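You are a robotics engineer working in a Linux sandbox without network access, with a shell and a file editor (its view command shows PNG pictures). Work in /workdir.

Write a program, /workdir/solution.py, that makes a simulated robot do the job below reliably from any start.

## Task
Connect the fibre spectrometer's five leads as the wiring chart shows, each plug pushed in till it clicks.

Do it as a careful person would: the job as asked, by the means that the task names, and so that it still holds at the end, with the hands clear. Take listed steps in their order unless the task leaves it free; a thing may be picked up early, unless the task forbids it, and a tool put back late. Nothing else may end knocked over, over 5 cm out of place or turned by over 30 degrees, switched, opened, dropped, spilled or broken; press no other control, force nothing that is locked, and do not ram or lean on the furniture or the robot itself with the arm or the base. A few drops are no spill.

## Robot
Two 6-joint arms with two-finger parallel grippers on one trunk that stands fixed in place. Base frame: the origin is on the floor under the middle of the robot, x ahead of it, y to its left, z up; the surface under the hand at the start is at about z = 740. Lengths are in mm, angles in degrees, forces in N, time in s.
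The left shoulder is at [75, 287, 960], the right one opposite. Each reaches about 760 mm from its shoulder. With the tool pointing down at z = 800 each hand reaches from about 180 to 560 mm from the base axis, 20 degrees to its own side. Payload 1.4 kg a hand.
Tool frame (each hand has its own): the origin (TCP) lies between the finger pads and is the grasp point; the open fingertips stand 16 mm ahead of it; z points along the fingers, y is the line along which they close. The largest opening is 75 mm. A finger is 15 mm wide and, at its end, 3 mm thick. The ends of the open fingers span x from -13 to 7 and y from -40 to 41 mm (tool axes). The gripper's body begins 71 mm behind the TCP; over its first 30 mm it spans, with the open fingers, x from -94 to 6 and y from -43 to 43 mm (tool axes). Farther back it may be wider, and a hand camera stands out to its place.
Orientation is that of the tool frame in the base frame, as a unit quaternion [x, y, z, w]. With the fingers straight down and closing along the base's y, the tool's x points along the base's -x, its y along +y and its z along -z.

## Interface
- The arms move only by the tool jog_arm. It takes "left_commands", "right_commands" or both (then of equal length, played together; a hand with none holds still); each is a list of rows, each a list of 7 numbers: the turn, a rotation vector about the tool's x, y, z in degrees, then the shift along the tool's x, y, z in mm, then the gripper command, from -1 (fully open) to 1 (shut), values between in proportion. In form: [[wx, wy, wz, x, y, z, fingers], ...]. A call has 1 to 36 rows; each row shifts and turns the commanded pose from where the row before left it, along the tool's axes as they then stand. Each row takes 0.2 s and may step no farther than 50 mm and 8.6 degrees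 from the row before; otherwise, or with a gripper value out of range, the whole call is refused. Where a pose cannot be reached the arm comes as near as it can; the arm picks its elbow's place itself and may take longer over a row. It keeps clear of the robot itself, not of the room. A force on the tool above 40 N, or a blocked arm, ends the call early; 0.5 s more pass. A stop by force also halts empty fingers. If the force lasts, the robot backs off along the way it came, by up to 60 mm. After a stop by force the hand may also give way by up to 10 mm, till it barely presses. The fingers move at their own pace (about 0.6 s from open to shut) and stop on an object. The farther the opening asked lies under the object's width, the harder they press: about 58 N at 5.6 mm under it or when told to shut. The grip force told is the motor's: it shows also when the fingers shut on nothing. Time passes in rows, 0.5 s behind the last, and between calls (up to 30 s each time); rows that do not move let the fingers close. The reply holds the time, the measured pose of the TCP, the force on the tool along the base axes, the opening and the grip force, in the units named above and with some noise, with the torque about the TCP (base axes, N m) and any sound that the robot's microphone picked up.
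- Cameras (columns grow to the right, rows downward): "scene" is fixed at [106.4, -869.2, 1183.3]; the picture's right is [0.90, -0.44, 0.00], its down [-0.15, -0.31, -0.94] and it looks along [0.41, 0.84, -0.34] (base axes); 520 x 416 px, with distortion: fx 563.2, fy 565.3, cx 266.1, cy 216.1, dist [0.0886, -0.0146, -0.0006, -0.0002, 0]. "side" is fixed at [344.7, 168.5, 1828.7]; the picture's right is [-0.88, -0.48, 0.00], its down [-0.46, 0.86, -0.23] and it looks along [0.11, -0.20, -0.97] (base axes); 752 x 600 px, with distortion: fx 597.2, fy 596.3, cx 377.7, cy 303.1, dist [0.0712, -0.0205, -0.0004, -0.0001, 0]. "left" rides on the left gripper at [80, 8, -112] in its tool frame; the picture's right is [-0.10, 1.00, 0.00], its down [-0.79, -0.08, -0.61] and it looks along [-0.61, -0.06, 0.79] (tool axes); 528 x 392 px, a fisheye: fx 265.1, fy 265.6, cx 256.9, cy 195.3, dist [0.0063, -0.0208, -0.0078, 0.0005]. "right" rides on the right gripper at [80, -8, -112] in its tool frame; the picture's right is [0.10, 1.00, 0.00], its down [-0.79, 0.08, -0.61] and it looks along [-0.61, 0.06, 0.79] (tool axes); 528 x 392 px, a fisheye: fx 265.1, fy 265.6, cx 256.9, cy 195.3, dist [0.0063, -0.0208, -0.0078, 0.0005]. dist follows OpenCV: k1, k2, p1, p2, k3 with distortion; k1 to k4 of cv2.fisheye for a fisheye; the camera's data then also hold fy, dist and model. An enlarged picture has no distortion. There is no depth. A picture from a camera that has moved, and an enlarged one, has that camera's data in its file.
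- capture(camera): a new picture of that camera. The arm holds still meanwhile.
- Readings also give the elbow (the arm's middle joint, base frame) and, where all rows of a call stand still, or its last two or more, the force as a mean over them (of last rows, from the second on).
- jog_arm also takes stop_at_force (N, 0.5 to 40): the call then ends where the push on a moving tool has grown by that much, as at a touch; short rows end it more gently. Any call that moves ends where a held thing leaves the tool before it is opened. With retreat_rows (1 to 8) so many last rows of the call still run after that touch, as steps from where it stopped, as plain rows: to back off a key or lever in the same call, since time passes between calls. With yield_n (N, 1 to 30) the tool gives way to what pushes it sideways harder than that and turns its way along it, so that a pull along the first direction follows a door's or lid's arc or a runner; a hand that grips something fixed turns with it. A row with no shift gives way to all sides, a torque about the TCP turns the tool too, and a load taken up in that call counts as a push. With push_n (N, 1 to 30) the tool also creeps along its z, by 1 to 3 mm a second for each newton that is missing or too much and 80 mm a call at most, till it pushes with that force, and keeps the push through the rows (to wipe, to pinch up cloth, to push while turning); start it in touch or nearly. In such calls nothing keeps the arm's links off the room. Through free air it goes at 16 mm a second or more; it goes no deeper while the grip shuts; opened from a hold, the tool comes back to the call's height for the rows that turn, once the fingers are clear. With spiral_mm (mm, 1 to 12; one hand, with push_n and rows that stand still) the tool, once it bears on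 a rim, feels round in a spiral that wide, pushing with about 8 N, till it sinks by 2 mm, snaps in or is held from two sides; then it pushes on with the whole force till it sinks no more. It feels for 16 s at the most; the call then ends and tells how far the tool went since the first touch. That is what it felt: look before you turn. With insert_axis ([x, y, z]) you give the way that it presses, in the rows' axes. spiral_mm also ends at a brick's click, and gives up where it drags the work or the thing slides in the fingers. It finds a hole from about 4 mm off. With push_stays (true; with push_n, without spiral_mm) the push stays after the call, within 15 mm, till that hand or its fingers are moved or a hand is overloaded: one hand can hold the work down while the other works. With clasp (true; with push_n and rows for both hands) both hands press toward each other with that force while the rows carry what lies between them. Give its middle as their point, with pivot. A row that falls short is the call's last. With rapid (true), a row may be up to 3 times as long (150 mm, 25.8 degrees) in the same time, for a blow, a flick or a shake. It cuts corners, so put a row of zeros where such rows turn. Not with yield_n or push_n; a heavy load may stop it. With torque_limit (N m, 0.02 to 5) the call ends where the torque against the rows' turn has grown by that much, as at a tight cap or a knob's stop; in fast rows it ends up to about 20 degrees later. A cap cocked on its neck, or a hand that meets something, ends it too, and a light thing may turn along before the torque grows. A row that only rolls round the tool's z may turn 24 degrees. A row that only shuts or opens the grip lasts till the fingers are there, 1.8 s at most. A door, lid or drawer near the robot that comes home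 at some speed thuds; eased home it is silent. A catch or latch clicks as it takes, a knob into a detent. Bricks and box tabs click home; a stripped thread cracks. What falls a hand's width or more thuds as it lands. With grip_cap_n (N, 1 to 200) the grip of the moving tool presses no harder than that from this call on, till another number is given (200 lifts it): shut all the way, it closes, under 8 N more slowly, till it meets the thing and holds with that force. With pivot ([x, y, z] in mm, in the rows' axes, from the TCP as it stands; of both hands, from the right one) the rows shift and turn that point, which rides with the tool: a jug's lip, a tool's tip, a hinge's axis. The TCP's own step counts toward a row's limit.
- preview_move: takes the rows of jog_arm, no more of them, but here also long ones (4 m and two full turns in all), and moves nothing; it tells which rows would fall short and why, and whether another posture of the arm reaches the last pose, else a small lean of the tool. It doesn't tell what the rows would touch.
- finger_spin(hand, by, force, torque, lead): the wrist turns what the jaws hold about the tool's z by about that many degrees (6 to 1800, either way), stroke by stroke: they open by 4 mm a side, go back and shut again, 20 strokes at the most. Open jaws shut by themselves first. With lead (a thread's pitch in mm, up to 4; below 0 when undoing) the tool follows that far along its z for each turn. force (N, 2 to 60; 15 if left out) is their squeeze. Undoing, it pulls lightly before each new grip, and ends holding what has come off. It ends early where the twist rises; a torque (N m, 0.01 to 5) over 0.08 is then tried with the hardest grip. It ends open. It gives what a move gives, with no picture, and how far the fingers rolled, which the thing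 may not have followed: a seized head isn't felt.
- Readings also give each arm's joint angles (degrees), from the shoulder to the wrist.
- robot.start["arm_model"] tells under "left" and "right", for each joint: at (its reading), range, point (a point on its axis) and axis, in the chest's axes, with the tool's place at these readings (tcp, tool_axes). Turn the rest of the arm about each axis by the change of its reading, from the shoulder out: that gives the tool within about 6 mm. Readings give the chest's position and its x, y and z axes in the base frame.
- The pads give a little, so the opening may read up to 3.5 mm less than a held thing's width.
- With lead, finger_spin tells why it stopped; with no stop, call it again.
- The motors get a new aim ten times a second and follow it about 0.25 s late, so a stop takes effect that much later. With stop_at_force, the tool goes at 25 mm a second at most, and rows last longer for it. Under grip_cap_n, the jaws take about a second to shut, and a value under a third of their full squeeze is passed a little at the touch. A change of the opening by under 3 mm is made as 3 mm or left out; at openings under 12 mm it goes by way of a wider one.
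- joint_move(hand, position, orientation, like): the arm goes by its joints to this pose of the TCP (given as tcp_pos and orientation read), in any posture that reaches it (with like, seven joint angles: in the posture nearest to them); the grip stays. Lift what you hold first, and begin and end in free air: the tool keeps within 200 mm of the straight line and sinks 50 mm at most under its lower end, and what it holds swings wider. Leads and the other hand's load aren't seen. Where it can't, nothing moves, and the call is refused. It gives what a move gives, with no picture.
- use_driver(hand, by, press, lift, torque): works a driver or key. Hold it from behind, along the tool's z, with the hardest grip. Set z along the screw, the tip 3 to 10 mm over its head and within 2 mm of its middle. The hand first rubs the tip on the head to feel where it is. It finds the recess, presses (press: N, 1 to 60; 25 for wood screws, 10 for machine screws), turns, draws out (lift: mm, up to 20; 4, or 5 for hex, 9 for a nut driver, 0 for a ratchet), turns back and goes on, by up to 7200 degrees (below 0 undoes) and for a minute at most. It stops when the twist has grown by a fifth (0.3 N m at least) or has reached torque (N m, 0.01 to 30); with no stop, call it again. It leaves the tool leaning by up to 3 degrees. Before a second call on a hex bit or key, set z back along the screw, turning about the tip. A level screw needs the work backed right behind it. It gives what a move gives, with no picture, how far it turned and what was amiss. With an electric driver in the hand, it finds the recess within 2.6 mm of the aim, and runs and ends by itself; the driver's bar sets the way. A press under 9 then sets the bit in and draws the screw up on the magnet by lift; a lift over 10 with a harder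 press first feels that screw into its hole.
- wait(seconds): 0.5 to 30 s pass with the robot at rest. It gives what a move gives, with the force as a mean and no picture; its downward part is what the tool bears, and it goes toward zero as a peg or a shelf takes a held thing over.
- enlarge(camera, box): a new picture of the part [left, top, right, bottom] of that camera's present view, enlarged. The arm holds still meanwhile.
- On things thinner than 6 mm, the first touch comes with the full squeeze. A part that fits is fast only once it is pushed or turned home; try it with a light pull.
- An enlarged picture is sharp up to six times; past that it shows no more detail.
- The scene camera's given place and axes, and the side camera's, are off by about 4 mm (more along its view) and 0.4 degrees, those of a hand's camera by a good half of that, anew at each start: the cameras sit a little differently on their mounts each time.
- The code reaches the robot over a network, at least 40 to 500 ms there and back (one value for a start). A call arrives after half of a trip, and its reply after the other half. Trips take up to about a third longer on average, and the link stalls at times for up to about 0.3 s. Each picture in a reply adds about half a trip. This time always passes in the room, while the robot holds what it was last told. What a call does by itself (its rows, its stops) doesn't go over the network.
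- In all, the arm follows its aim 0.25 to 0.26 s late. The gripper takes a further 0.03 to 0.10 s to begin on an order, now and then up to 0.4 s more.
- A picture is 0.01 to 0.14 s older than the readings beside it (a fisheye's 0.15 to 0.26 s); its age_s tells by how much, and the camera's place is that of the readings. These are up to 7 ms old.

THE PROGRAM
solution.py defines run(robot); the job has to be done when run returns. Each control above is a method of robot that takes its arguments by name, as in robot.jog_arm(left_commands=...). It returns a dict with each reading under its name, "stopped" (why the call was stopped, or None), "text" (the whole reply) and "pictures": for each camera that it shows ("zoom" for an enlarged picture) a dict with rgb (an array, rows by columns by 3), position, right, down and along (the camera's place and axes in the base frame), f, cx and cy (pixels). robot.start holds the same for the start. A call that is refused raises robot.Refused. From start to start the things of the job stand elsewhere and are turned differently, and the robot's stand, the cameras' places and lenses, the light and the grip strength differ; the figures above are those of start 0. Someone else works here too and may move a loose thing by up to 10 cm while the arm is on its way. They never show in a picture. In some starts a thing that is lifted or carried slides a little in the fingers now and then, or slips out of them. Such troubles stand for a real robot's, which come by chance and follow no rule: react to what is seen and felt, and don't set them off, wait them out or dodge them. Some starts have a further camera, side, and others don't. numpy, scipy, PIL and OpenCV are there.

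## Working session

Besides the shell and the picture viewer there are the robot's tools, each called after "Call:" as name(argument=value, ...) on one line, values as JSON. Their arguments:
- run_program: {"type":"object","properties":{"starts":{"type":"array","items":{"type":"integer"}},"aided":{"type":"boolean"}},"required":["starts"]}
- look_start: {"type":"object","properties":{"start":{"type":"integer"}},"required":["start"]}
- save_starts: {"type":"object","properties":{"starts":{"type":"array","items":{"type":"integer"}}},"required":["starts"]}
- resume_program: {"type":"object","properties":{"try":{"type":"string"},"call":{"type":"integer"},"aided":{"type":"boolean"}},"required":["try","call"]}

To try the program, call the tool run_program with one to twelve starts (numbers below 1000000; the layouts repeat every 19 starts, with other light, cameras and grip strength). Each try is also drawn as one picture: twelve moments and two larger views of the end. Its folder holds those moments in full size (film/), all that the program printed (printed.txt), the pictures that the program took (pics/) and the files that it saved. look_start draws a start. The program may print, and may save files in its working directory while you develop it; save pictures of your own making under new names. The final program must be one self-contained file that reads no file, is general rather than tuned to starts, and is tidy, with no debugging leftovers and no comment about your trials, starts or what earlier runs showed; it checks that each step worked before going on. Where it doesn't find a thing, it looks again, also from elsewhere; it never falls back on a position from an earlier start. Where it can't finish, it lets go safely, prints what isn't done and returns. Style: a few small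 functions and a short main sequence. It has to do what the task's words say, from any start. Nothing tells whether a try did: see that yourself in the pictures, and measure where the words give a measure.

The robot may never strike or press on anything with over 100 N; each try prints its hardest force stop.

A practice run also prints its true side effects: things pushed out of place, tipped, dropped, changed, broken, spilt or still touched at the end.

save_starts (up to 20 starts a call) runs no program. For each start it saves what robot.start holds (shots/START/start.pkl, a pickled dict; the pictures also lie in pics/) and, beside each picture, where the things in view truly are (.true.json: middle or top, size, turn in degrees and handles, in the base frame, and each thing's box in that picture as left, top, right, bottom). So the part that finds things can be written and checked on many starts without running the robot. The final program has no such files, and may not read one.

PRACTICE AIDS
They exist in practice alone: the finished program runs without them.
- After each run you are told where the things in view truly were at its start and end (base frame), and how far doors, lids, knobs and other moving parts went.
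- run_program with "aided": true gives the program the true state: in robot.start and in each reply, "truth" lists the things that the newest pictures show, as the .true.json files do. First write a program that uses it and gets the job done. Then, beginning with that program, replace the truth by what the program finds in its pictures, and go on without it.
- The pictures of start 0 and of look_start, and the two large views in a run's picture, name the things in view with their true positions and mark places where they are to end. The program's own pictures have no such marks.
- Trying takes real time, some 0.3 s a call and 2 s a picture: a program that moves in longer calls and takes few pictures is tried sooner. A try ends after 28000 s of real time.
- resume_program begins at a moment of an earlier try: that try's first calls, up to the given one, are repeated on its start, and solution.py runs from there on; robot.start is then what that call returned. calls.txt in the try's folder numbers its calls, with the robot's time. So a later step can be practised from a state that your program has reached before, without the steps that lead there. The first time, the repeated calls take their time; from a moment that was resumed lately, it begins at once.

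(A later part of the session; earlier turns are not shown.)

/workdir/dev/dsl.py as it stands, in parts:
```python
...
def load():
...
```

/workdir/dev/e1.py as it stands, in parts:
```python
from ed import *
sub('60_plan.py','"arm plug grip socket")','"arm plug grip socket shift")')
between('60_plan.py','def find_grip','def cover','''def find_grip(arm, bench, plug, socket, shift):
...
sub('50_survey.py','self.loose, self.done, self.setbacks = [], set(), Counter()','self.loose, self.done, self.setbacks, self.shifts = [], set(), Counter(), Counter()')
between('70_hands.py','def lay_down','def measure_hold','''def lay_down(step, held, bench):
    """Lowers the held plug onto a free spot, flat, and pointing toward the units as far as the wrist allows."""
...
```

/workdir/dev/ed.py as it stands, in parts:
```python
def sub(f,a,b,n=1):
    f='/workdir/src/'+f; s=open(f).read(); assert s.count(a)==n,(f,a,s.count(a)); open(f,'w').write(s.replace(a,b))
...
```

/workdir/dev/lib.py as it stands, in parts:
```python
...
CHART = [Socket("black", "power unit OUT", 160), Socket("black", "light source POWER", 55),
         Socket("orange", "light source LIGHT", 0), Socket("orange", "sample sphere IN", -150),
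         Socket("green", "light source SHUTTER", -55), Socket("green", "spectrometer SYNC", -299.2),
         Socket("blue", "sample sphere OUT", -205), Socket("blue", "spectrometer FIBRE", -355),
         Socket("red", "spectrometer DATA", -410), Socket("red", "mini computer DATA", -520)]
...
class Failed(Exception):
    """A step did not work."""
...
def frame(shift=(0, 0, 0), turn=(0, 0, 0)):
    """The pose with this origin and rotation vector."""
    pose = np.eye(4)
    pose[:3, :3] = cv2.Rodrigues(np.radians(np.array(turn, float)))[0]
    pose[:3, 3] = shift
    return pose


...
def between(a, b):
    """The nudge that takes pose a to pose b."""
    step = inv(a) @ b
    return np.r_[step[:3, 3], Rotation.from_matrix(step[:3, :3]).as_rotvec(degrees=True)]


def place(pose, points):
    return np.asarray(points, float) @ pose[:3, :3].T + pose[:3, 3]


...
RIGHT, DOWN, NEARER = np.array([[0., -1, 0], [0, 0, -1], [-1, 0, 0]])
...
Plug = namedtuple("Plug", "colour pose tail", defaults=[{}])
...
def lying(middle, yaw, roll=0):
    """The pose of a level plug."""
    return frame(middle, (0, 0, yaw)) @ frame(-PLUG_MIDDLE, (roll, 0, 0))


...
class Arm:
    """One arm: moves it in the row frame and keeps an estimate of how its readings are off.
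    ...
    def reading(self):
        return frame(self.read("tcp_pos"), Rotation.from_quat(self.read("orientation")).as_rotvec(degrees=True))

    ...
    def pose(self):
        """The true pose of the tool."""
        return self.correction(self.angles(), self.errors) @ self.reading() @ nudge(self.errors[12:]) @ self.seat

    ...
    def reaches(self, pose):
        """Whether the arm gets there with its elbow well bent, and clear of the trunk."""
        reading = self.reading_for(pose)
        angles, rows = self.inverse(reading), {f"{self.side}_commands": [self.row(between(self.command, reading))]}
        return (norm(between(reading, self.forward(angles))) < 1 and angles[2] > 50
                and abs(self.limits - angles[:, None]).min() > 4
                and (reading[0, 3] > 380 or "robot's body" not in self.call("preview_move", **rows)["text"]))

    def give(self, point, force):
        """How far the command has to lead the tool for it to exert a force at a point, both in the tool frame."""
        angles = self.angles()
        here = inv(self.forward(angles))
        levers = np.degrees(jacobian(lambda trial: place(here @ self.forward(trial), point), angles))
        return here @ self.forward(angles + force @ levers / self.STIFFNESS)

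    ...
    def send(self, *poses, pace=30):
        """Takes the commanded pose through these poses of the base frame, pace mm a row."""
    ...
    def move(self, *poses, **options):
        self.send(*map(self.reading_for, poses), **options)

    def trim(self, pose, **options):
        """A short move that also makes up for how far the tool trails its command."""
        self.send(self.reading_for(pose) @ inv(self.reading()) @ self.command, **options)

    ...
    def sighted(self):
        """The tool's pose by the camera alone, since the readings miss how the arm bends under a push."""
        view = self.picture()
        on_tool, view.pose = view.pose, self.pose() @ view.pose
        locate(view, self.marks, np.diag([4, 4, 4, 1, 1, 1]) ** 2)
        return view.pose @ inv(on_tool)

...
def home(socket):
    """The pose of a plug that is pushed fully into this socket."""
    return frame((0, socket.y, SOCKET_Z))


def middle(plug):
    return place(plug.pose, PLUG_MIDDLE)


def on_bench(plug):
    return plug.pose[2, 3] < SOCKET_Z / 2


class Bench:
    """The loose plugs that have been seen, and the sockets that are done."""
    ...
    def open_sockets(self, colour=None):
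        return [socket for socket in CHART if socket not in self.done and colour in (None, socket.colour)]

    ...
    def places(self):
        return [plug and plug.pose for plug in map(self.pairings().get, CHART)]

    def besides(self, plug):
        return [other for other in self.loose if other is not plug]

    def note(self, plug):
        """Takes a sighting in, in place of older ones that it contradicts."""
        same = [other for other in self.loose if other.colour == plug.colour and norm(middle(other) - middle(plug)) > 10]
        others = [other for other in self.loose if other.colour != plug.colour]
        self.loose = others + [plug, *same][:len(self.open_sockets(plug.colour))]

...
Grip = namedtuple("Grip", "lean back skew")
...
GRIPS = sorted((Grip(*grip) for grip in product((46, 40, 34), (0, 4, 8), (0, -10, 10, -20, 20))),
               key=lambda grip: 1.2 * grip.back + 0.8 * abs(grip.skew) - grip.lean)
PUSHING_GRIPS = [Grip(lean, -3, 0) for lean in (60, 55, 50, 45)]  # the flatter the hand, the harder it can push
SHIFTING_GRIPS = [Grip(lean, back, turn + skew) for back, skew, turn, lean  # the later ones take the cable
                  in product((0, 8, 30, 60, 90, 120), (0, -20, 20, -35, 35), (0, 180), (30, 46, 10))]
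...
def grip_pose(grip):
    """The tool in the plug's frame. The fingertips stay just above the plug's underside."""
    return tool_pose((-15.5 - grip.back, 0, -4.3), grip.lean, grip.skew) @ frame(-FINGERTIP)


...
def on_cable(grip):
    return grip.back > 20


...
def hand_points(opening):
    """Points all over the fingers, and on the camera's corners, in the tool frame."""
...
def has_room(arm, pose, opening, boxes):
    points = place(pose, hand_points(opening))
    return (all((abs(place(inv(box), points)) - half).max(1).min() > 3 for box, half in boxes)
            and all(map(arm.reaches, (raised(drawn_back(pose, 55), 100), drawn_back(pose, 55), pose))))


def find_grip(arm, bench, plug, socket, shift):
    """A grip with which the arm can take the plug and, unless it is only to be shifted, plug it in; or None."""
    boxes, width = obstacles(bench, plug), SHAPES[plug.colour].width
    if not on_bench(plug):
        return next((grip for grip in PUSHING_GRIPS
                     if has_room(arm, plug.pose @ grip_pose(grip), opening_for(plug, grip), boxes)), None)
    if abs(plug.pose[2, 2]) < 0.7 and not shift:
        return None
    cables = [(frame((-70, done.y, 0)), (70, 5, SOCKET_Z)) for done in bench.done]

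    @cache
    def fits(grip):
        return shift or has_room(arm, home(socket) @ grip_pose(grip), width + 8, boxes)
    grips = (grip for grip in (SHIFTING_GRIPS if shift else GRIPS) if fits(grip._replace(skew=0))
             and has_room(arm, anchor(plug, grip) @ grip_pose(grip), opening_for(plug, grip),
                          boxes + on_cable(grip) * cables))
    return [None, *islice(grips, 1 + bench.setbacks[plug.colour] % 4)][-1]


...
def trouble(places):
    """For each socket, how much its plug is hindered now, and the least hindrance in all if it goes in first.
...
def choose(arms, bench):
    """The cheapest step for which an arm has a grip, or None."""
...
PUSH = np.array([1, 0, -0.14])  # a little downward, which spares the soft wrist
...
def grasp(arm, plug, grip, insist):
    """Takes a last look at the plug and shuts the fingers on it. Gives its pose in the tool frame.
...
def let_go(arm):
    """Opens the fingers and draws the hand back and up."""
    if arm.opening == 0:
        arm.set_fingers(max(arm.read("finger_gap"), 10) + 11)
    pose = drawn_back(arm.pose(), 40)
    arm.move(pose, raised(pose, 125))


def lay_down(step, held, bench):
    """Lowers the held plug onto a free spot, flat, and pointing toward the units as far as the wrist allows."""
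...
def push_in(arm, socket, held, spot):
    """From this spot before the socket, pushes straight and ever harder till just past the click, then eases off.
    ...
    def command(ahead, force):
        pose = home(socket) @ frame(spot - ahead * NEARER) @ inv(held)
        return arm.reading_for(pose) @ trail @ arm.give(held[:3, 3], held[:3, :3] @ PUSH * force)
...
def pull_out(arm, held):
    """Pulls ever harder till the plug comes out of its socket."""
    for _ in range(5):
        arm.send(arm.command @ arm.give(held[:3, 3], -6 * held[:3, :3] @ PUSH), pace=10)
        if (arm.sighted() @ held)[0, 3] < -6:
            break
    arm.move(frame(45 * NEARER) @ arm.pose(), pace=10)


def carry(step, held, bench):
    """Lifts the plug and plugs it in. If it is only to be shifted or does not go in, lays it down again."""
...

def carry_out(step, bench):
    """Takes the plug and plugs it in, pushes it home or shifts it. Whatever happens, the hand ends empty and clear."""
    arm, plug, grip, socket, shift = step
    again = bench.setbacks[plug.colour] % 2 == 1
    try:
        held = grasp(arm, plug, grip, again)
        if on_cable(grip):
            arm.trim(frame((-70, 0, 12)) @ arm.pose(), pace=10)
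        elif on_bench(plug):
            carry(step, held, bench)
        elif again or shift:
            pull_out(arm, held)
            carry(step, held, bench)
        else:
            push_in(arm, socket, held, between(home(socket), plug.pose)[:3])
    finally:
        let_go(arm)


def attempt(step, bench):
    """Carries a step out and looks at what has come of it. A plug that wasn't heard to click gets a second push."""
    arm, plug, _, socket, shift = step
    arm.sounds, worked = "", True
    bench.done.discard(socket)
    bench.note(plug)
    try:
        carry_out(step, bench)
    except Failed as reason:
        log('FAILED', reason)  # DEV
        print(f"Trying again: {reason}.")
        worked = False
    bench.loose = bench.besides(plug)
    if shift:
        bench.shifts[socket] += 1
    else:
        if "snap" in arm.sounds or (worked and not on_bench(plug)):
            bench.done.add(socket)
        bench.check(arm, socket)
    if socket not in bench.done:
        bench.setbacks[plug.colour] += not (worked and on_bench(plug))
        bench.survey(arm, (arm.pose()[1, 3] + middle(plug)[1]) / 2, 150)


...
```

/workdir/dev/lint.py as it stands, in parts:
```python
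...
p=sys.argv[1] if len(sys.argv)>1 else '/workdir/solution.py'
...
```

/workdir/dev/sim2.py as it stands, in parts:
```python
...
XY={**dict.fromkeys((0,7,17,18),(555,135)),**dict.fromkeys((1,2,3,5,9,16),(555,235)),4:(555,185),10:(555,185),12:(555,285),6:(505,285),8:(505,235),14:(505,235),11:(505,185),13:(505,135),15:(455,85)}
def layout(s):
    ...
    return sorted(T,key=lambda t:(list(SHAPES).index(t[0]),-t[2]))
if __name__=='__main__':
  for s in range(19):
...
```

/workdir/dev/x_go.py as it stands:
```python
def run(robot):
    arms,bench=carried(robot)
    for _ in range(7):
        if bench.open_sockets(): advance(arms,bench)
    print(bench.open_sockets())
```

```bash
cd /workdir/dev; cat > /tmp/e.py <<'E'
from ed import *
sub('60_plan.py','''    return (all((abs(place(inv(box), points)) - half).max(1).min() > 3 for box, half in boxes)
''','''    return (points[:, 2].min() > 0
            and all((abs(place(inv(box), points)) - half).max(1).min() > 3 for box, half in boxes)
''')
sub('60_plan.py','''    if not on_bench(plug):
        return next((grip for grip in PUSHING_GRIPS''','''    if not (on_bench(plug) or shift or bench.setbacks[plug.colour] % 2):
        return next((grip for grip in PUSHING_GRIPS''')
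between('70_hands.py','def carry_out(step, bench):','def attempt(','''def carry_out(step, bench):
    """Takes the plug and plugs it in, pushes it home or shifts it. Whatever happens, the hand ends empty and clear."""
    arm, plug, grip, socket, _ = step
    try:
        held = grasp(arm, plug, grip, insist=bench.setbacks[plug.colour] % 2)
        if on_cable(grip):
            arm.trim(frame((-70, 0, 12)) @ arm.pose(), pace=10)
        elif grip in PUSHING_GRIPS:
            push_in(arm, socket, held, between(home(socket), plug.pose)[:3])
        else:
            if not on_bench(plug):
                pull_out(arm, held)
            carry(step, held, bench)
    finally:
        let_go(arm)


''')
sub('70_hands.py','''    for _ in range(5):
        arm.send(arm.command @ arm.give(held[:3, 3], -6 * held[:3, :3] @ PUSH), pace=10)
        if (arm.sighted() @ held)[0, 3] < -6:
            break
    arm.move(frame(45 * NEARER) @ arm.pose(), pace=10)
''','''    for _ in range(7):
        arm.send(arm.command @ arm.give(held[:3, 3], -4 * held[:3, :3] @ PUSH), pace=10)
        if (arm.sighted() @ held)[0, 3] < -6:
            return arm.move(frame(45 * NEARER) @ arm.pose(), pace=10)
    arm.send(arm.reading(), pace=10)
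    raise Failed("a plug did not come out")
''')
E
python3 - < /tmp/e.py; python3 build.py; python3 lint.py; python3 - <<'E'
from lib import *
for g in [Grip(46,0,0),Grip(34,0,0),Grip(30,0,0),Grip(10,0,0)]:
    for dz in (0,-1,-1.5): print(g,dz,place(lying((0,0,6.5+dz),0)@grip_pose(g),hand_points(24))[:,2].min())
print(place(lying((0,0,6.5+1.5+5),0,40)@grip_pose(Grip(30,0,0)),hand_points(26))[:,2].min())
E
```

```text
unused []
Grip(lean=46, back=0, skew=0) 0 1.4806601996613473
Grip(lean=46, back=0, skew=0) -1 0.4806601996613473
Grip(lean=46, back=0, skew=0) -1.5 -0.01933980033865268
Grip(lean=34, back=0, skew=0) 0 1.6408070965292545
Grip(lean=34, back=0, skew=0) -1 0.6408070965292545
Grip(lean=34, back=0, skew=0) -1.5 0.1408070965292545
Grip(lean=30, back=0, skew=0) 0 1.6999999999999993
Grip(lean=30, back=0, skew=0) -1 0.6999999999999993
Grip(lean=30, back=0, skew=0) -1.5 0.1999999999999993
Grip(lean=10, back=0, skew=0) 0 2.026351822333069
Grip(lean=10, back=0, skew=0) -1 1.0263518223330692
Grip(lean=10, back=0, skew=0) -1.5 0.5263518223330692
-0.9616150819557241
```

```bash
cd /workdir/dev; sed -i 's/points\[:, 2\].min() > 0/points[:, 2].min() > -5/' ../src/60_plan.py; python3 build.py; python3 lint.py; cat > sim.py <<'E'
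import lib as m, pickle, sys, time, numpy as np
from sim2 import XY, layout
def setup(s):
    X,Y=XY[s]
    class R:
        start=pickle.load(open(f'/workdir/shots/0/start.pkl','rb')); Refused=KeyError; n=0
        def preview_move(**k):
            (side,(r,)),=k.items(); a=arms[side[0]=='r']; p=a.command@m.frame(r[3:6],r[:3]); R.n+=1
            c=m.place(p,list(m.product((76,100),(-20,20),(-108,-132))))
            return dict(text="robot's body" if c[:,0].min()<(158 if c[:,2].min()<850 else 128) else '')
    arms=[m.Arm(R,x,[]) for x in ('left','right')]
    for a in arms: a.base=m.frame((-X,-Y,-740))
    b=m.Bench(); b.loose=[m.Plug(c,m.lying((x,y,6.5),w)) for c,x,y,w in layout(s)]
    return arms,b,R
if __name__=='__main__':
  for s in [int(a) for a in sys.argv[1:]] or range(19):
    arms,b,R=setup(s); out=[]; t=time.time()
    for _ in range(20):
        if not b.open_sockets(): break
        st=m.choose(arms,b)
        if st is None: out.append('STUCK'); break
        i=m.CHART.index(st.socket); c=m.trouble(b.places())[0][i]; p=m.middle(st.plug)
        o=f"{st.arm.side[0]}.{'KOGBR'[i//2]+'lr'[i%2]}"+('' if st.grip==m.GRIPS[0] or st.grip==m.SHIFTING_GRIPS[0] else '[%d,%d,%d]'%st.grip)+(f'!{c:.1f}' if c>.15 else '')
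        a=st.arm
        if not st.shift: b.done.add(st.socket); a.pose=lambda k=st.socket:m.home(k); b.loose=b.besides(st.plug)
        else:
            held=m.inv(m.grip_pose(st.grip._replace(skew=0))); got=[]
            a.pose=lambda st=st:st.plug.pose@m.inv(held); a.move=a.trim=lambda *x,**k:got.append(x[-1])
            m.lay_down(st,held,b); b.shifts[st.socket]+=1; b.loose=b.besides(st.plug); q=m.Plug(st.plug.colour,m.frame((0,0,-1.5))@got[-1]@held); b.note(q)
            o+='(%d,%d)>(%d,%d)'%(*p[:2],*m.middle(q)[:2])
        out.append(o)
    print(s,' '.join(out),R.n,round(time.time()-t),flush=True)
E
(python3 sim.py 0 1 2 3 4 5 6 7 8 > /tmp/a.txt & python3 sim.py 9 10 11 12 13 14 15 16 17 18 > /tmp/b.txt; wait; cat /tmp/a.txt /tmp/b.txt)
```

```text
unused []
0 r.Bl(-101,-283)>(-140,-324) l.Kr(-31,15)>(-60,55) r.Gr l.Gl r.Bl l.Kl l.Ol l.Kr l.Or!0.4 r.Rr r.Br r.Rl 8 10
1 r.Bl(-78,-300)>(-80,-332) r.Gr l.Or l.Ol l.Gl l.Kr l.Kl r.Bl r.Br r.Rl r.Rr 5 4
2 r.Br!0.7(-71,-331)>(-80,-283) r.Gr(-70,-196)>(-80,-147) r.Rr[40,0,0] l.Gl r.Rl r.Br l.Bl l.Gr l.Or l.Ol l.Kr l.Kl 9 6
3 r.Gr(-102,-230)>(-60,-264) l.Gl r.Rr r.Bl r.Gr r.Br r.Rl l.Or[46,0,-10] l.Ol l.Kr l.Kl 19 4
4 r.Rl r.Rr r.Br l.Ol l.Or l.Gl r.Gr r.Bl[46,4,0] l.Kr l.Kl 2 1
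5 r.Bl(-31,-313)>(-80,-179) l.Ol!0.7(-65,98)>(-80,129) r.Rl!0.2(-108,-426)>(-100,-438) r.Br r.Rl r.Rr r.Gr l.Bl l.Gl l.Or l.Ol l.Kr l.Kl 5 7
6 l.Or(-131,-76)>(-120,-33) l.Bl(-80,-304)>(-120,-334) l.Gl l.Gr l.Or l.Ol l.Bl r.Br r.Rl r.Rr l.Kl[34,0,0] l.Kr[10,0,0](-176,115)>(-120,85) l.Kr 217 10
7 r.Br[46,8,-20]!0.2(-7,-465)>(-60,-450) l.Or(-146,-69)>(-140,-29) l.Kr r.Gr l.Gl r.Bl r.Br r.Rl r.Rr l.Or l.Ol l.Kl 10 6
8 r.Bl(-70,-288)>(-120,-326) l.Gl r.Gr l.Or l.Ol l.Kr l.Kl r.Bl r.Br r.Rl r.Rr 22 4
9 r.Bl(-93,-282)>(-60,-343) l.Or(-70,-53)>(-120,-21) l.Gl r.Gr l.Or l.Ol l.Kr l.Kl r.Rr r.Rl r.Bl r.Br!0.2 6 10
10 l.Kr!0.2(-38,116)>(-60,125) r.Gr(-38,-191)>(-60,-165) r.Br r.Bl r.Rl r.Rr r.Gr l.Or l.Ol l.Kr l.Kl l.Gl[46,30,0](-6,-101)>(-60,-78) l.Gl 2 8
11 r.Rl r.Rr l.Kr l.Kl l.Or l.Ol l.Gl[34,4,0] r.Bl r.Br(-98,-362)>(-120,-358) r.Gr[34,0,0]!0.2 r.Br 58 8
12 l.Or(-95,-79)>(-140,-34) l.Gl l.Gr l.Or l.Ol l.Kr l.Kl l.Bl!0.2 r.Br r.Rl r.Rr 6 4
13 r.Gr(-69,-177)>(-80,-158) r.Bl r.Br r.Rl r.Rr l.Gl r.Gr l.Or l.Ol l.Kr l.Kl 11 4
14 l.Or(-39,-82)>(-120,-36) r.Rl r.Rr r.Br r.Gr l.Bl l.Gl l.Or!0.2 l.Ol l.Kr l.Kl 15 4
15 r.Br r.Rl r.Rr[40,0,0] l.Kl l.Kr l.Ol r.Gr r.Bl l.Gl[46,0,10]!0.3 r.Or 30 8
16 r.Br(-84,-388)>(-140,-351) r.Rl r.Rr l.Or l.Ol l.Kr[40,0,0] l.Kl l.Gl r.Bl(-54,-297)>(-60,-211) r.Gr r.Br l.Bl 18 9
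17 r.Gr(-87,-204)>(-60,-271) r.Bl r.Br r.Gr l.Gl r.Rl r.Rr l.Or l.Ol l.Kr l.Kl 6 4
18 r.Gr!0.4(-152,-224)>(-60,-221) l.Or!0.3(-173,-78)>(-140,-34) r.Br r.Gr r.Bl l.Gl l.Kr l.Kl r.Rl r.Rr l.Or l.Ol[40,0,10] 27 6
```

Call:
run_program(starts=[38,39,40,41,43,44,47,48,50,51,52,56])

```text
start 38: the program ran to its end; ended at 1024 s after 806 calls; force stops 0; side effects: none; picture: runs/023_start38/film.png
truly, at the start (base frame, mm): power lead middle [400.0, 178.0, 743.0]; black plug middle [508.0, 245.0, 746.0], turned -81.0 degrees; black plug middle [524.0, 150.0, 746.0], turned -81.0 degrees; fibre lead middle [280.0, 120.0, 742.0]; orange plug middle [400.0, 169.0, 747.0], turned -89.0 degrees; orange plug middle [400.0, 73.0, 746.0], turned -89.0 degrees; shutter lead middle [383.0, -42.0, 743.0]; green plug middle [498.0, 15.0, 746.0], turned -85.0 degrees; green plug middle [506.0, -80.0, 746.0], turned -85.0 degrees; fibre lead middle [361.0, -239.0, 743.0]; blue plug middle [454.0, -148.0, 746.0], turned -67.0 degrees; blue plug middle [490.0, -236.0, 747.0], turned -69.0 degrees; data lead middle [384.0, -312.0, 743.0]; red plug middle [507.0, -286.0, 746.0], turned -97.0 degrees; red plug middle [492.0, -380.0, 746.0], turned -99.0 degrees
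truly, at the end (base frame, mm): power lead middle [427.0, 230.0, 755.0]; black plug middle [541.0, 295.0, 780.0], turned -90.0 degrees; black plug middle [541.0, 190.0, 780.0], turned -90.0 degrees; fibre lead middle [427.0, 64.0, 758.0]; orange plug middle [543.0, 135.0, 780.0], turned -90.0 degrees; orange plug middle [543.0, -15.0, 780.0], turned -90.0 degrees; shutter lead middle [438.0, -45.0, 757.0]; green plug middle [542.0, 80.0, 780.0], turned -90.0 degrees; green plug middle [542.0, -165.0, 780.0], turned -91.0 degrees; fibre lead middle [432.0, -162.0, 755.0]; blue plug middle [543.0, -69.0, 780.0], turned -90.0 degrees; blue plug middle [543.0, -220.0, 780.0], turned -90.0 degrees; data lead middle [433.0, -311.0, 755.0]; red plug middle [540.0, -275.0, 780.0], turned -90.0 degrees; red plug middle [540.0, -385.0, 780.0], turned -90.0 degrees
10 of 10 plugs are in.

start 39: the program ran to its end; ended at 1520 s after 1193 calls; force stops 0; side effects: none; picture: runs/023_start39/film.png
truly, at the start (base frame, mm): power lead middle [393.0, 442.0, 743.0]; black plug middle [504.0, 504.0, 746.0], turned -83.0 degrees; black plug middle [516.0, 409.0, 746.0], turned -83.0 degrees; fibre lead middle [376.0, 132.0, 743.0]; orange plug middle [501.0, 166.0, 746.0], turned -96.0 degrees; orange plug middle [490.0, 71.0, 746.0], turned -96.0 degrees; shutter lead middle [280.0, 21.0, 742.0]; green plug middle [409.0, 20.0, 746.0], turned -112.0 degrees; green plug middle [373.0, -69.0, 747.0], turned -112.0 degrees; fibre lead middle [372.0, -108.0, 743.0]; blue plug middle [477.0, -65.0, 746.0], turned -77.0 degrees; blue plug middle [498.0, -158.0, 746.0], turned -77.0 degrees; data lead middle [384.0, -268.0, 743.0]; red plug middle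 [510.0, -253.0, 746.0], turned -106.0 degrees; red plug middle [484.0, -346.0, 746.0], turned -106.0 degrees
truly, at the end (base frame, mm): power lead middle [425.0, 339.0, 758.0]; black plug middle [541.0, 395.0, 780.0], turned -90.0 degrees; black plug middle [541.0, 290.0, 780.0], turned -90.0 degrees; fibre lead middle [427.0, 164.0, 758.0]; orange plug middle [543.0, 235.0, 780.0], turned -90.0 degrees; orange plug middle [543.0, 85.0, 780.0], turned -90.0 degrees; shutter lead middle [470.0, 56.0, 760.0]; green plug middle [542.0, -65.0, 780.0], turned -91.0 degrees; green plug middle [492.0, 142.0, 750.0], turned 65.0 degrees; fibre lead middle [439.0, -10.0, 760.0]; blue plug middle [543.0, 31.0, 780.0], turned -90.0 degrees; blue plug middle [543.0, -120.0, 780.0], turned -90.0 degrees; data lead middle [426.0, -226.0, 758.0]; red plug middle [540.0, -175.0, 780.0], turned -90.0 degrees; red plug middle [540.0, -285.0, 780.0], turned -90.0 degrees
Trying again: the green plug has slipped.
Trying again: the fingers did not close on the green plug alone.
Not done: the green plug is not in light source SHUTTER.
9 of 10 plugs are in.

start 40: the program ran to its end; ended at 822 s after 727 calls; force stops 0; side effects: none; picture: runs/023_start40/film.png
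truly, at the start (base frame, mm): power lead middle [310.0, 377.0, 743.0]; black plug middle [421.0, 439.0, 746.0], turned -83.0 degrees; black plug middle [433.0, 344.0, 746.0], turned -83.0 degrees; fibre lead middle [403.0, 276.0, 743.0]; orange plug middle [523.0, 326.0, 746.0], turned -89.0 degrees; orange plug middle [524.0, 230.0, 746.0], turned -89.0 degrees; shutter lead middle [366.0, 87.0, 743.0]; green plug middle [485.0, 135.0, 746.0], turned -90.0 degrees; green plug middle [485.0, 39.0, 746.0], turned -90.0 degrees; fibre lead middle [355.0, -83.0, 743.0]; blue plug middle [457.0, -3.0, 746.0], turned -74.0 degrees; blue plug middle [484.0, -96.0, 746.0], turned -74.0 degrees; data lead middle [270.0, -105.0, 742.0]; red plug middle [397.0, -106.0, 746.0], turned -113.0 degrees; red plug middle [359.0, -194.0, 746.0], turned -113.0 degrees
truly, at the end (base frame, mm): power lead middle [426.0, 338.0, 758.0]; black plug middle [541.0, 395.0, 780.0], turned -90.0 degrees; black plug middle [541.0, 290.0, 780.0], turned -90.0 degrees; fibre lead middle [427.0, 158.0, 758.0]; orange plug middle [543.0, 235.0, 780.0], turned -90.0 degrees; orange plug middle [543.0, 85.0, 780.0], turned -90.0 degrees; shutter lead middle [438.0, 56.0, 758.0]; green plug middle [542.0, 180.0, 780.0], turned -90.0 degrees; green plug middle [542.0, -65.0, 780.0], turned -91.0 degrees; fibre lead middle [430.0, -55.0, 754.0]; blue plug middle [543.0, 31.0, 780.0], turned -90.0 degrees; blue plug middle [543.0, -120.0, 780.0], turned -90.0 degrees; data lead middle [426.0, -235.0, 758.0]; red plug middle [540.0, -175.0, 780.0], turned -90.0 degrees; red plug middle [540.0, -285.0, 780.0], turned -90.0 degrees
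10 of 10 plugs are in.

start 41: the program ran to its end; ended at 1275 s after 1048 calls; force stops 1, the hardest at 43 N; side effects: none; picture: runs/023_start41/film.png
truly, at the start (base frame, mm): power lead middle [280.0, 371.0, 742.0]; black plug middle [375.0, 455.0, 746.0], turned -72.0 degrees; black plug middle [406.0, 364.0, 746.0], turned -73.0 degrees; fibre lead middle [257.0, 262.0, 741.0]; orange plug middle [387.0, 262.0, 746.0], turned -108.0 degrees; orange plug middle [350.0, 175.0, 746.0], turned -112.0 degrees; shutter lead middle [325.0, -3.0, 743.0]; green plug middle [412.0, 92.0, 746.0], turned -65.0 degrees; green plug middle [453.0, 5.0, 746.0], turned -65.0 degrees; fibre lead middle [324.0, -84.0, 743.0]; blue plug middle [453.0, -72.0, 747.0], turned -105.0 degrees; blue plug middle [425.0, -164.0, 746.0], turned -106.0 degrees; data lead middle [412.0, -231.0, 743.0]; red plug middle [537.0, -214.0, 746.0], turned -105.0 degrees; red plug middle [513.0, -307.0, 746.0], turned -105.0 degrees
truly, at the end (base frame, mm): power lead middle [428.0, 328.0, 757.0]; black plug middle [541.0, 395.0, 780.0], turned -90.0 degrees; black plug middle [541.0, 290.0, 780.0], turned -90.0 degrees; fibre lead middle [433.0, 185.0, 759.0]; orange plug middle [543.0, 235.0, 780.0], turned -90.0 degrees; orange plug middle [543.0, 85.0, 780.0], turned -90.0 degrees; shutter lead middle [422.0, 86.0, 758.0]; green plug middle [542.0, 180.0, 780.0], turned -90.0 degrees; green plug middle [494.0, -31.0, 753.0], turned -87.0 degrees; fibre lead middle [428.0, -40.0, 759.0]; blue plug middle [543.0, 31.0, 780.0], turned -90.0 degrees; blue plug middle [543.0, -120.0, 780.0], turned -90.0 degrees; data lead middle [426.0, -234.0, 758.0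]; red plug middle [540.0, -175.0, 780.0], turned -90.0 degrees; red plug middle [540.0, -285.0, 780.0], turned -90.0 degrees
Trying again: the right arm could not finish a move.
Trying again: the fingers did not close on the green plug alone.
Not done: the green plug is not in spectrometer SYNC.
9 of 10 plugs are in.

start 43: the program ran to its end; ended at 874 s after 817 calls; force stops 0; side effects: none; picture: runs/023_start43/film.png
truly, at the start (base frame, mm): power lead middle [286.0, 291.0, 742.0]; black plug middle [351.0, 400.0, 746.0], turned -53.0 degrees; black plug middle [409.0, 323.0, 746.0], turned -53.0 degrees; fibre lead middle [377.0, 286.0, 743.0]; orange plug middle [490.0, 333.0, 746.0], turned -84.0 degrees; orange plug middle [499.0, 237.0, 746.0], turned -84.0 degrees; shutter lead middle [377.0, 49.0, 743.0]; green plug middle [484.0, 122.0, 746.0], turned -78.0 degrees; green plug middle [504.0, 28.0, 746.0], turned -78.0 degrees; fibre lead middle [403.0, -123.0, 743.0]; blue plug middle [524.0, -78.0, 746.0], turned -91.0 degrees; blue plug middle [522.0, -174.0, 746.0], turned -91.0 degrees; data lead middle [353.0, -276.0, 743.0]; red plug middle [447.0, -191.0, 746.0], turned -70.0 degrees; red plug middle [480.0, -281.0, 746.0], turned -70.0 degrees
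truly, at the end (base frame, mm): power lead middle [433.0, 314.0, 757.0]; black plug middle [541.0, 395.0, 780.0], turned -90.0 degrees; black plug middle [541.0, 290.0, 780.0], turned -90.0 degrees; fibre lead middle [433.0, 182.0, 756.0]; orange plug middle [543.0, 235.0, 780.0], turned -90.0 degrees; orange plug middle [543.0, 85.0, 780.0], turned -90.0 degrees; shutter lead middle [438.0, 59.0, 756.0]; green plug middle [542.0, 180.0, 780.0], turned -90.0 degrees; green plug middle [542.0, -65.0, 780.0], turned -90.0 degrees; fibre lead middle [427.0, -43.0, 758.0]; blue plug middle [543.0, 31.0, 780.0], turned -90.0 degrees; blue plug middle [543.0, -120.0, 780.0], turned -90.0 degrees; data lead middle [426.0, -235.0, 758.0]; red plug middle [540.0, -175.0, 780.0], turned -90.0 degrees; red plug middle [540.0, -285.0, 780.0], turned -90.0 degrees
10 of 10 plugs are in.

start 44: the program ran to its end; ended at 817 s after 763 calls; force stops 1, the hardest at 40 N; side effects: none; picture: runs/023_start44/film.png
truly, at the start (base frame, mm): power lead middle [229.0, 479.0, 742.0]; black plug middle [356.0, 492.0, 746.0], turned -106.0 degrees; black plug middle [329.0, 400.0, 746.0], turned -106.0 degrees; fibre lead middle [257.0, 263.0, 743.0]; orange plug middle [379.0, 305.0, 746.0], turned -93.0 degrees; orange plug middle [374.0, 209.0, 746.0], turned -93.0 degrees; shutter lead middle [306.0, 62.0, 743.0]; green plug middle [405.0, 146.0, 746.0], turned -72.0 degrees; green plug middle [435.0, 54.0, 746.0], turned -72.0 degrees; fibre lead middle [329.0, -106.0, 743.0]; blue plug middle [425.0, -19.0, 746.0], turned -69.0 degrees; blue plug middle [459.0, -108.0, 746.0], turned -69.0 degrees; data lead middle [373.0, -348.0, 743.0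]; red plug middle [452.0, -249.0, 746.0], turned -61.0 degrees; red plug middle [499.0, -333.0, 746.0], turned -61.0 degrees
truly, at the end (base frame, mm): power lead middle [375.0, 387.0, 758.0]; black plug middle [491.0, 445.0, 780.0], turned -89.0 degrees; black plug middle [491.0, 340.0, 780.0], turned -90.0 degrees; fibre lead middle [377.0, 207.0, 758.0]; orange plug middle [493.0, 285.0, 780.0], turned -90.0 degrees; orange plug middle [493.0, 135.0, 780.0], turned -90.0 degrees; shutter lead middle [388.0, 109.0, 757.0]; green plug middle [492.0, 230.0, 780.0], turned -89.0 degrees; green plug middle [492.0, -15.0, 780.0], turned -90.0 degrees; fibre lead middle [377.0, 8.0, 758.0]; blue plug middle [493.0, 81.0, 780.0], turned -90.0 degrees; blue plug middle [493.0, -70.0, 780.0], turned -90.0 degrees; data lead middle [376.0, -178.0, 758.0]; red plug middle [490.0, -125.0, 780.0], turned -90.0 degrees; red plug middle [490.0, -235.0, 780.0], turned -90.0 degrees
Trying again: the left arm could not finish a move.
10 of 10 plugs are in.

start 47: the program ran to its end; ended at 880 s after 693 calls; force stops 0; side effects: none; picture: runs/023_start47/film.png
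truly, at the start (base frame, mm): power lead middle [344.0, 453.0, 743.0]; black plug middle [472.0, 450.0, 746.0], turned -113.0 degrees; black plug middle [433.0, 362.0, 746.0], turned -113.0 degrees; fibre lead middle [357.0, 199.0, 743.0]; orange plug middle [461.0, 275.0, 746.0], turned -75.0 degrees; orange plug middle [485.0, 182.0, 746.0], turned -75.0 degrees; shutter lead middle [370.0, 63.0, 743.0]; green plug middle [495.0, 92.0, 746.0], turned -99.0 degrees; green plug middle [480.0, -2.0, 746.0], turned -99.0 degrees; fibre lead middle [351.0, -114.0, 743.0]; blue plug middle [462.0, -47.0, 746.0], turned -81.0 degrees; blue plug middle [477.0, -142.0, 746.0], turned -81.0 degrees; data lead middle [267.0, -142.0, 741.0]; red plug middle [381.0, -85.0, 747.0], turned -86.0 degrees; red plug middle [388.0, -181.0, 746.0], turned -86.0 degrees
truly, at the end (base frame, mm): power lead middle [425.0, 339.0, 759.0]; black plug middle [541.0, 395.0, 780.0], turned -90.0 degrees; black plug middle [541.0, 290.0, 780.0], turned -90.0 degrees; fibre lead middle [427.0, 157.0, 758.0]; orange plug middle [543.0, 235.0, 780.0], turned -90.0 degrees; orange plug middle [543.0, 85.0, 780.0], turned -90.0 degrees; shutter lead middle [438.0, 58.0, 757.0]; green plug middle [542.0, 180.0, 780.0], turned -90.0 degrees; green plug middle [542.0, -65.0, 780.0], turned -90.0 degrees; fibre lead middle [427.0, -48.0, 758.0]; blue plug middle [543.0, 31.0, 780.0], turned -90.0 degrees; blue plug middle [543.0, -120.0, 780.0], turned -90.0 degrees; data lead middle [426.0, -235.0, 758.0]; red plug middle [540.0, -175.0, 780.0], turned -90.0 degrees; red plug middle [540.0, -285.0, 780.0], turned -90.0 degrees
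10 of 10 plugs are in.

start 48: the program ran to its end; ended at 825 s after 717 calls; force stops 0; side effects: none; picture: runs/023_start48/film.png
truly, at the start (base frame, mm): power lead middle [395.0, 266.0, 743.0]; black plug middle [458.0, 376.0, 746.0], turned -52.0 degrees; black plug middle [517.0, 301.0, 746.0], turned -52.0 degrees; fibre lead middle [341.0, 192.0, 743.0]; orange plug middle [443.0, 271.0, 746.0], turned -74.0 degrees; orange plug middle [469.0, 179.0, 746.0], turned -74.0 degrees; shutter lead middle [420.0, 80.0, 743.0]; green plug middle [549.0, 84.0, 746.0], turned -110.0 degrees; green plug middle [517.0, -6.0, 746.0], turned -110.0 degrees; fibre lead middle [393.0, -53.0, 743.0]; blue plug middle [519.0, -83.0, 746.0], turned -125.0 degrees; blue plug middle [464.0, -162.0, 746.0], turned -125.0 degrees; data lead middle [312.0, -291.0, 743.0]; red plug middle [424.0, -232.0, 746.0], turned -84.0 degrees; red plug middle [433.0, -327.0, 746.0], turned -84.0 degrees
truly, at the end (base frame, mm): power lead middle [434.0, 261.0, 759.0]; black plug middle [541.0, 345.0, 780.0], turned -90.0 degrees; black plug middle [541.0, 240.0, 780.0], turned -90.0 degrees; fibre lead middle [428.0, 119.0, 757.0]; orange plug middle [543.0, 185.0, 780.0], turned -90.0 degrees; orange plug middle [543.0, 35.0, 780.0], turned -90.0 degrees; shutter lead middle [438.0, 10.0, 758.0]; green plug middle [542.0, 130.0, 780.0], turned -90.0 degrees; green plug middle [542.0, -115.0, 780.0], turned -90.0 degrees; fibre lead middle [427.0, -97.0, 757.0]; blue plug middle [543.0, -19.0, 780.0], turned -90.0 degrees; blue plug middle [543.0, -170.0, 780.0], turned -90.0 degrees; data lead middle [426.0, -275.0, 758.0]; red plug middle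 [540.0, -225.0, 780.0], turned -90.0 degrees; red plug middle [540.0, -335.0, 780.0], turned -90.0 degrees
10 of 10 plugs are in.

start 50: the program ran to its end; ended at 872 s after 669 calls; force stops 0; side effects: none; picture: runs/023_start50/film.png
truly, at the start (base frame, mm): power lead middle [331.0, 383.0, 743.0]; black plug middle [419.0, 473.0, 746.0], turned -64.0 degrees; black plug middle [459.0, 386.0, 746.0], turned -70.0 degrees; fibre lead middle [358.0, 285.0, 743.0]; orange plug middle [486.0, 297.0, 746.0], turned -101.0 degrees; orange plug middle [460.0, 206.0, 746.0], turned -106.0 degrees; shutter lead middle [351.0, 99.0, 743.0]; green plug middle [473.0, 142.0, 746.0], turned -92.0 degrees; green plug middle [469.0, 46.0, 746.0], turned -92.0 degrees; fibre lead middle [350.0, -39.0, 743.0]; blue plug middle [479.0, -45.0, 746.0], turned -114.0 degrees; blue plug middle [440.0, -132.0, 746.0], turned -114.0 degrees; data lead middle [404.0, -229.0, 743.0]; red plug middle [529.0, -210.0, 746.0], turned -103.0 degrees; red plug middle [507.0, -303.0, 746.0], turned -103.0 degrees
truly, at the end (base frame, mm): power lead middle [429.0, 378.0, 757.0]; black plug middle [541.0, 445.0, 780.0], turned -90.0 degrees; black plug middle [541.0, 340.0, 780.0], turned -90.0 degrees; fibre lead middle [433.0, 232.0, 756.0]; orange plug middle [543.0, 285.0, 780.0], turned -90.0 degrees; orange plug middle [543.0, 135.0, 780.0], turned -90.0 degrees; shutter lead middle [438.0, 110.0, 756.0]; green plug middle [542.0, 230.0, 780.0], turned -90.0 degrees; green plug middle [542.0, -15.0, 780.0], turned -90.0 degrees; fibre lead middle [427.0, 8.0, 758.0]; blue plug middle [543.0, 81.0, 780.0], turned -90.0 degrees; blue plug middle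 [543.0, -70.0, 780.0], turned -90.0 degrees; data lead middle [426.0, -177.0, 758.0]; red plug middle [540.0, -125.0, 780.0], turned -90.0 degrees; red plug middle [540.0, -235.0, 780.0], turned -90.0 degrees
10 of 10 plugs are in.

start 51: the program ran to its end; ended at 752 s after 662 calls; force stops 0; side effects: none; picture: runs/023_start51/film.png
truly, at the start (base frame, mm): power lead middle [290.0, 398.0, 743.0]; black plug middle [417.0, 384.0, 746.0], turned -118.0 degrees; black plug middle [371.0, 300.0, 746.0], turned -118.0 degrees; fibre lead middle [331.0, 201.0, 743.0]; orange plug middle [459.0, 224.0, 746.0], turned -102.0 degrees; orange plug middle [439.0, 130.0, 746.0], turned -102.0 degrees; shutter lead middle [308.0, -34.0, 743.0]; green plug middle [406.0, 49.0, 746.0], turned -72.0 degrees; green plug middle [436.0, -42.0, 746.0], turned -72.0 degrees; fibre lead middle [336.0, -173.0, 743.0]; blue plug middle [462.0, -144.0, 746.0], turned -99.0 degrees; blue plug middle [448.0, -239.0, 746.0], turned -99.0 degrees; data lead middle [333.0, -317.0, 743.0]; red plug middle [457.0, -292.0, 746.0], turned -101.0 degrees; red plug middle [439.0, -386.0, 746.0], turned -101.0 degrees
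truly, at the end (base frame, mm): power lead middle [375.0, 239.0, 759.0]; black plug middle [491.0, 295.0, 780.0], turned -90.0 degrees; black plug middle [491.0, 190.0, 780.0], turned -90.0 degrees; fibre lead middle [377.0, 58.0, 758.0]; orange plug middle [493.0, 135.0, 780.0], turned -90.0 degrees; orange plug middle [493.0, -15.0, 780.0], turned -90.0 degrees; shutter lead middle [387.0, -40.0, 758.0]; green plug middle [492.0, 80.0, 780.0], turned -90.0 degrees; green plug middle [492.0, -165.0, 780.0], turned -90.0 degrees; fibre lead middle [377.0, -142.0, 757.0]; blue plug middle [493.0, -69.0, 780.0], turned -90.0 degrees; blue plug middle [493.0, -220.0, 780.0], turned -90.0 degrees; data lead middle [376.0, -326.0, 758.0]; red plug middle [490.0, -275.0, 780.0], turned -90.0 degrees; red plug middle [490.0, -385.0, 780.0], turned -90.0 degrees
10 of 10 plugs are in.

start 52: the program ran to its end; ended at 1004 s after 913 calls; force stops 0; side effects: none; picture: runs/023_start52/film.png
truly, at the start (base frame, mm): power lead middle [381.0, 499.0, 743.0]; black plug middle [508.0, 496.0, 746.0], turned -113.0 degrees; black plug middle [470.0, 408.0, 746.0], turned -113.0 degrees; fibre lead middle [351.0, 212.0, 743.0]; orange plug middle [475.0, 248.0, 746.0], turned -95.0 degrees; orange plug middle [466.0, 153.0, 746.0], turned -95.0 degrees; shutter lead middle [291.0, 33.0, 743.0]; green plug middle [383.0, 126.0, 746.0], turned -67.0 degrees; green plug middle [419.0, 35.0, 746.0], turned -66.0 degrees; fibre lead middle [337.0, -73.0, 743.0]; blue plug middle [446.0, -6.0, 746.0], turned -83.0 degrees; blue plug middle [464.0, -101.0, 746.0], turned -82.0 degrees; data lead middle [339.0, -237.0, 743.0]; red plug middle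 [458.0, -192.0, 746.0], turned -92.0 degrees; red plug middle [455.0, -288.0, 746.0], turned -92.0 degrees
truly, at the end (base frame, mm): power lead middle [375.0, 341.0, 758.0]; black plug middle [491.0, 395.0, 780.0], turned -90.0 degrees; black plug middle [491.0, 290.0, 780.0], turned -90.0 degrees; fibre lead middle [377.0, 161.0, 758.0]; orange plug middle [492.0, 235.0, 780.0], turned -90.0 degrees; orange plug middle [493.0, 85.0, 780.0], turned -90.0 degrees; shutter lead middle [406.0, 74.0, 763.0]; green plug middle [492.0, 180.0, 780.0], turned -90.0 degrees; green plug middle [492.0, -64.0, 780.0], turned -92.0 degrees; fibre lead middle [360.0, -33.0, 752.0]; blue plug middle [444.0, 28.0, 750.0], turned -98.0 degrees; blue plug middle [493.0, -120.0, 780.0], turned -90.0 degrees; data lead middle [376.0, -235.0, 758.0]; red plug middle [490.0, -175.0, 780.0], turned -90.0 degrees; red plug middle [490.0, -285.0, 780.0], turned -90.0 degrees
Trying again: the black plug has slipped.
Trying again: the blue plug has slipped.
Not done: the blue plug is not in sample sphere OUT.
9 of 10 plugs are in.

start 56: the program ran to its end; ended at 828 s after 723 calls; force stops 0; side effects: none; picture: runs/023_start56/film.png
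truly, at the start (base frame, mm): power lead middle [308.0, 297.0, 743.0]; black plug middle [418.0, 360.0, 746.0], turned -82.0 degrees; black plug middle [431.0, 265.0, 746.0], turned -82.0 degrees; fibre lead middle [255.0, 79.0, 742.0]; orange plug middle [362.0, 151.0, 746.0], turned -78.0 degrees; orange plug middle [382.0, 57.0, 746.0], turned -78.0 degrees; shutter lead middle [310.0, 0.0, 743.0]; green plug middle [439.0, 0.0, 746.0], turned -112.0 degrees; green plug middle [403.0, -89.0, 746.0], turned -112.0 degrees; fibre lead middle [364.0, -91.0, 743.0]; blue plug middle [488.0, -53.0, 746.0], turned -95.0 degrees; blue plug middle [480.0, -149.0, 746.0], turned -95.0 degrees; data lead middle [337.0, -420.0, 743.0]; red plug middle [434.0, -338.0, 746.0], turned -72.0 degrees; red plug middle [463.0, -429.0, 746.0], turned -72.0 degrees
truly, at the end (base frame, mm): power lead middle [426.0, 238.0, 759.0]; black plug middle [541.0, 295.0, 780.0], turned -90.0 degrees; black plug middle [541.0, 190.0, 780.0], turned -90.0 degrees; fibre lead middle [427.0, 56.0, 758.0]; orange plug middle [543.0, 135.0, 780.0], turned -90.0 degrees; orange plug middle [543.0, -15.0, 780.0], turned -90.0 degrees; shutter lead middle [438.0, -45.0, 756.0]; green plug middle [542.0, 80.0, 780.0], turned -90.0 degrees; green plug middle [542.0, -165.0, 780.0], turned -90.0 degrees; fibre lead middle [427.0, -142.0, 758.0]; blue plug middle [543.0, -69.0, 780.0], turned -90.0 degrees; blue plug middle [543.0, -220.0, 780.0], turned -90.0 degrees; data lead middle [426.0, -326.0, 758.0]; red plug middle [540.0, -275.0, 780.0], turned -90.0 degrees; red plug middle [540.0, -385.0, 780.0], turned -90.0 degrees
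10 of 10 plugs are in.
```

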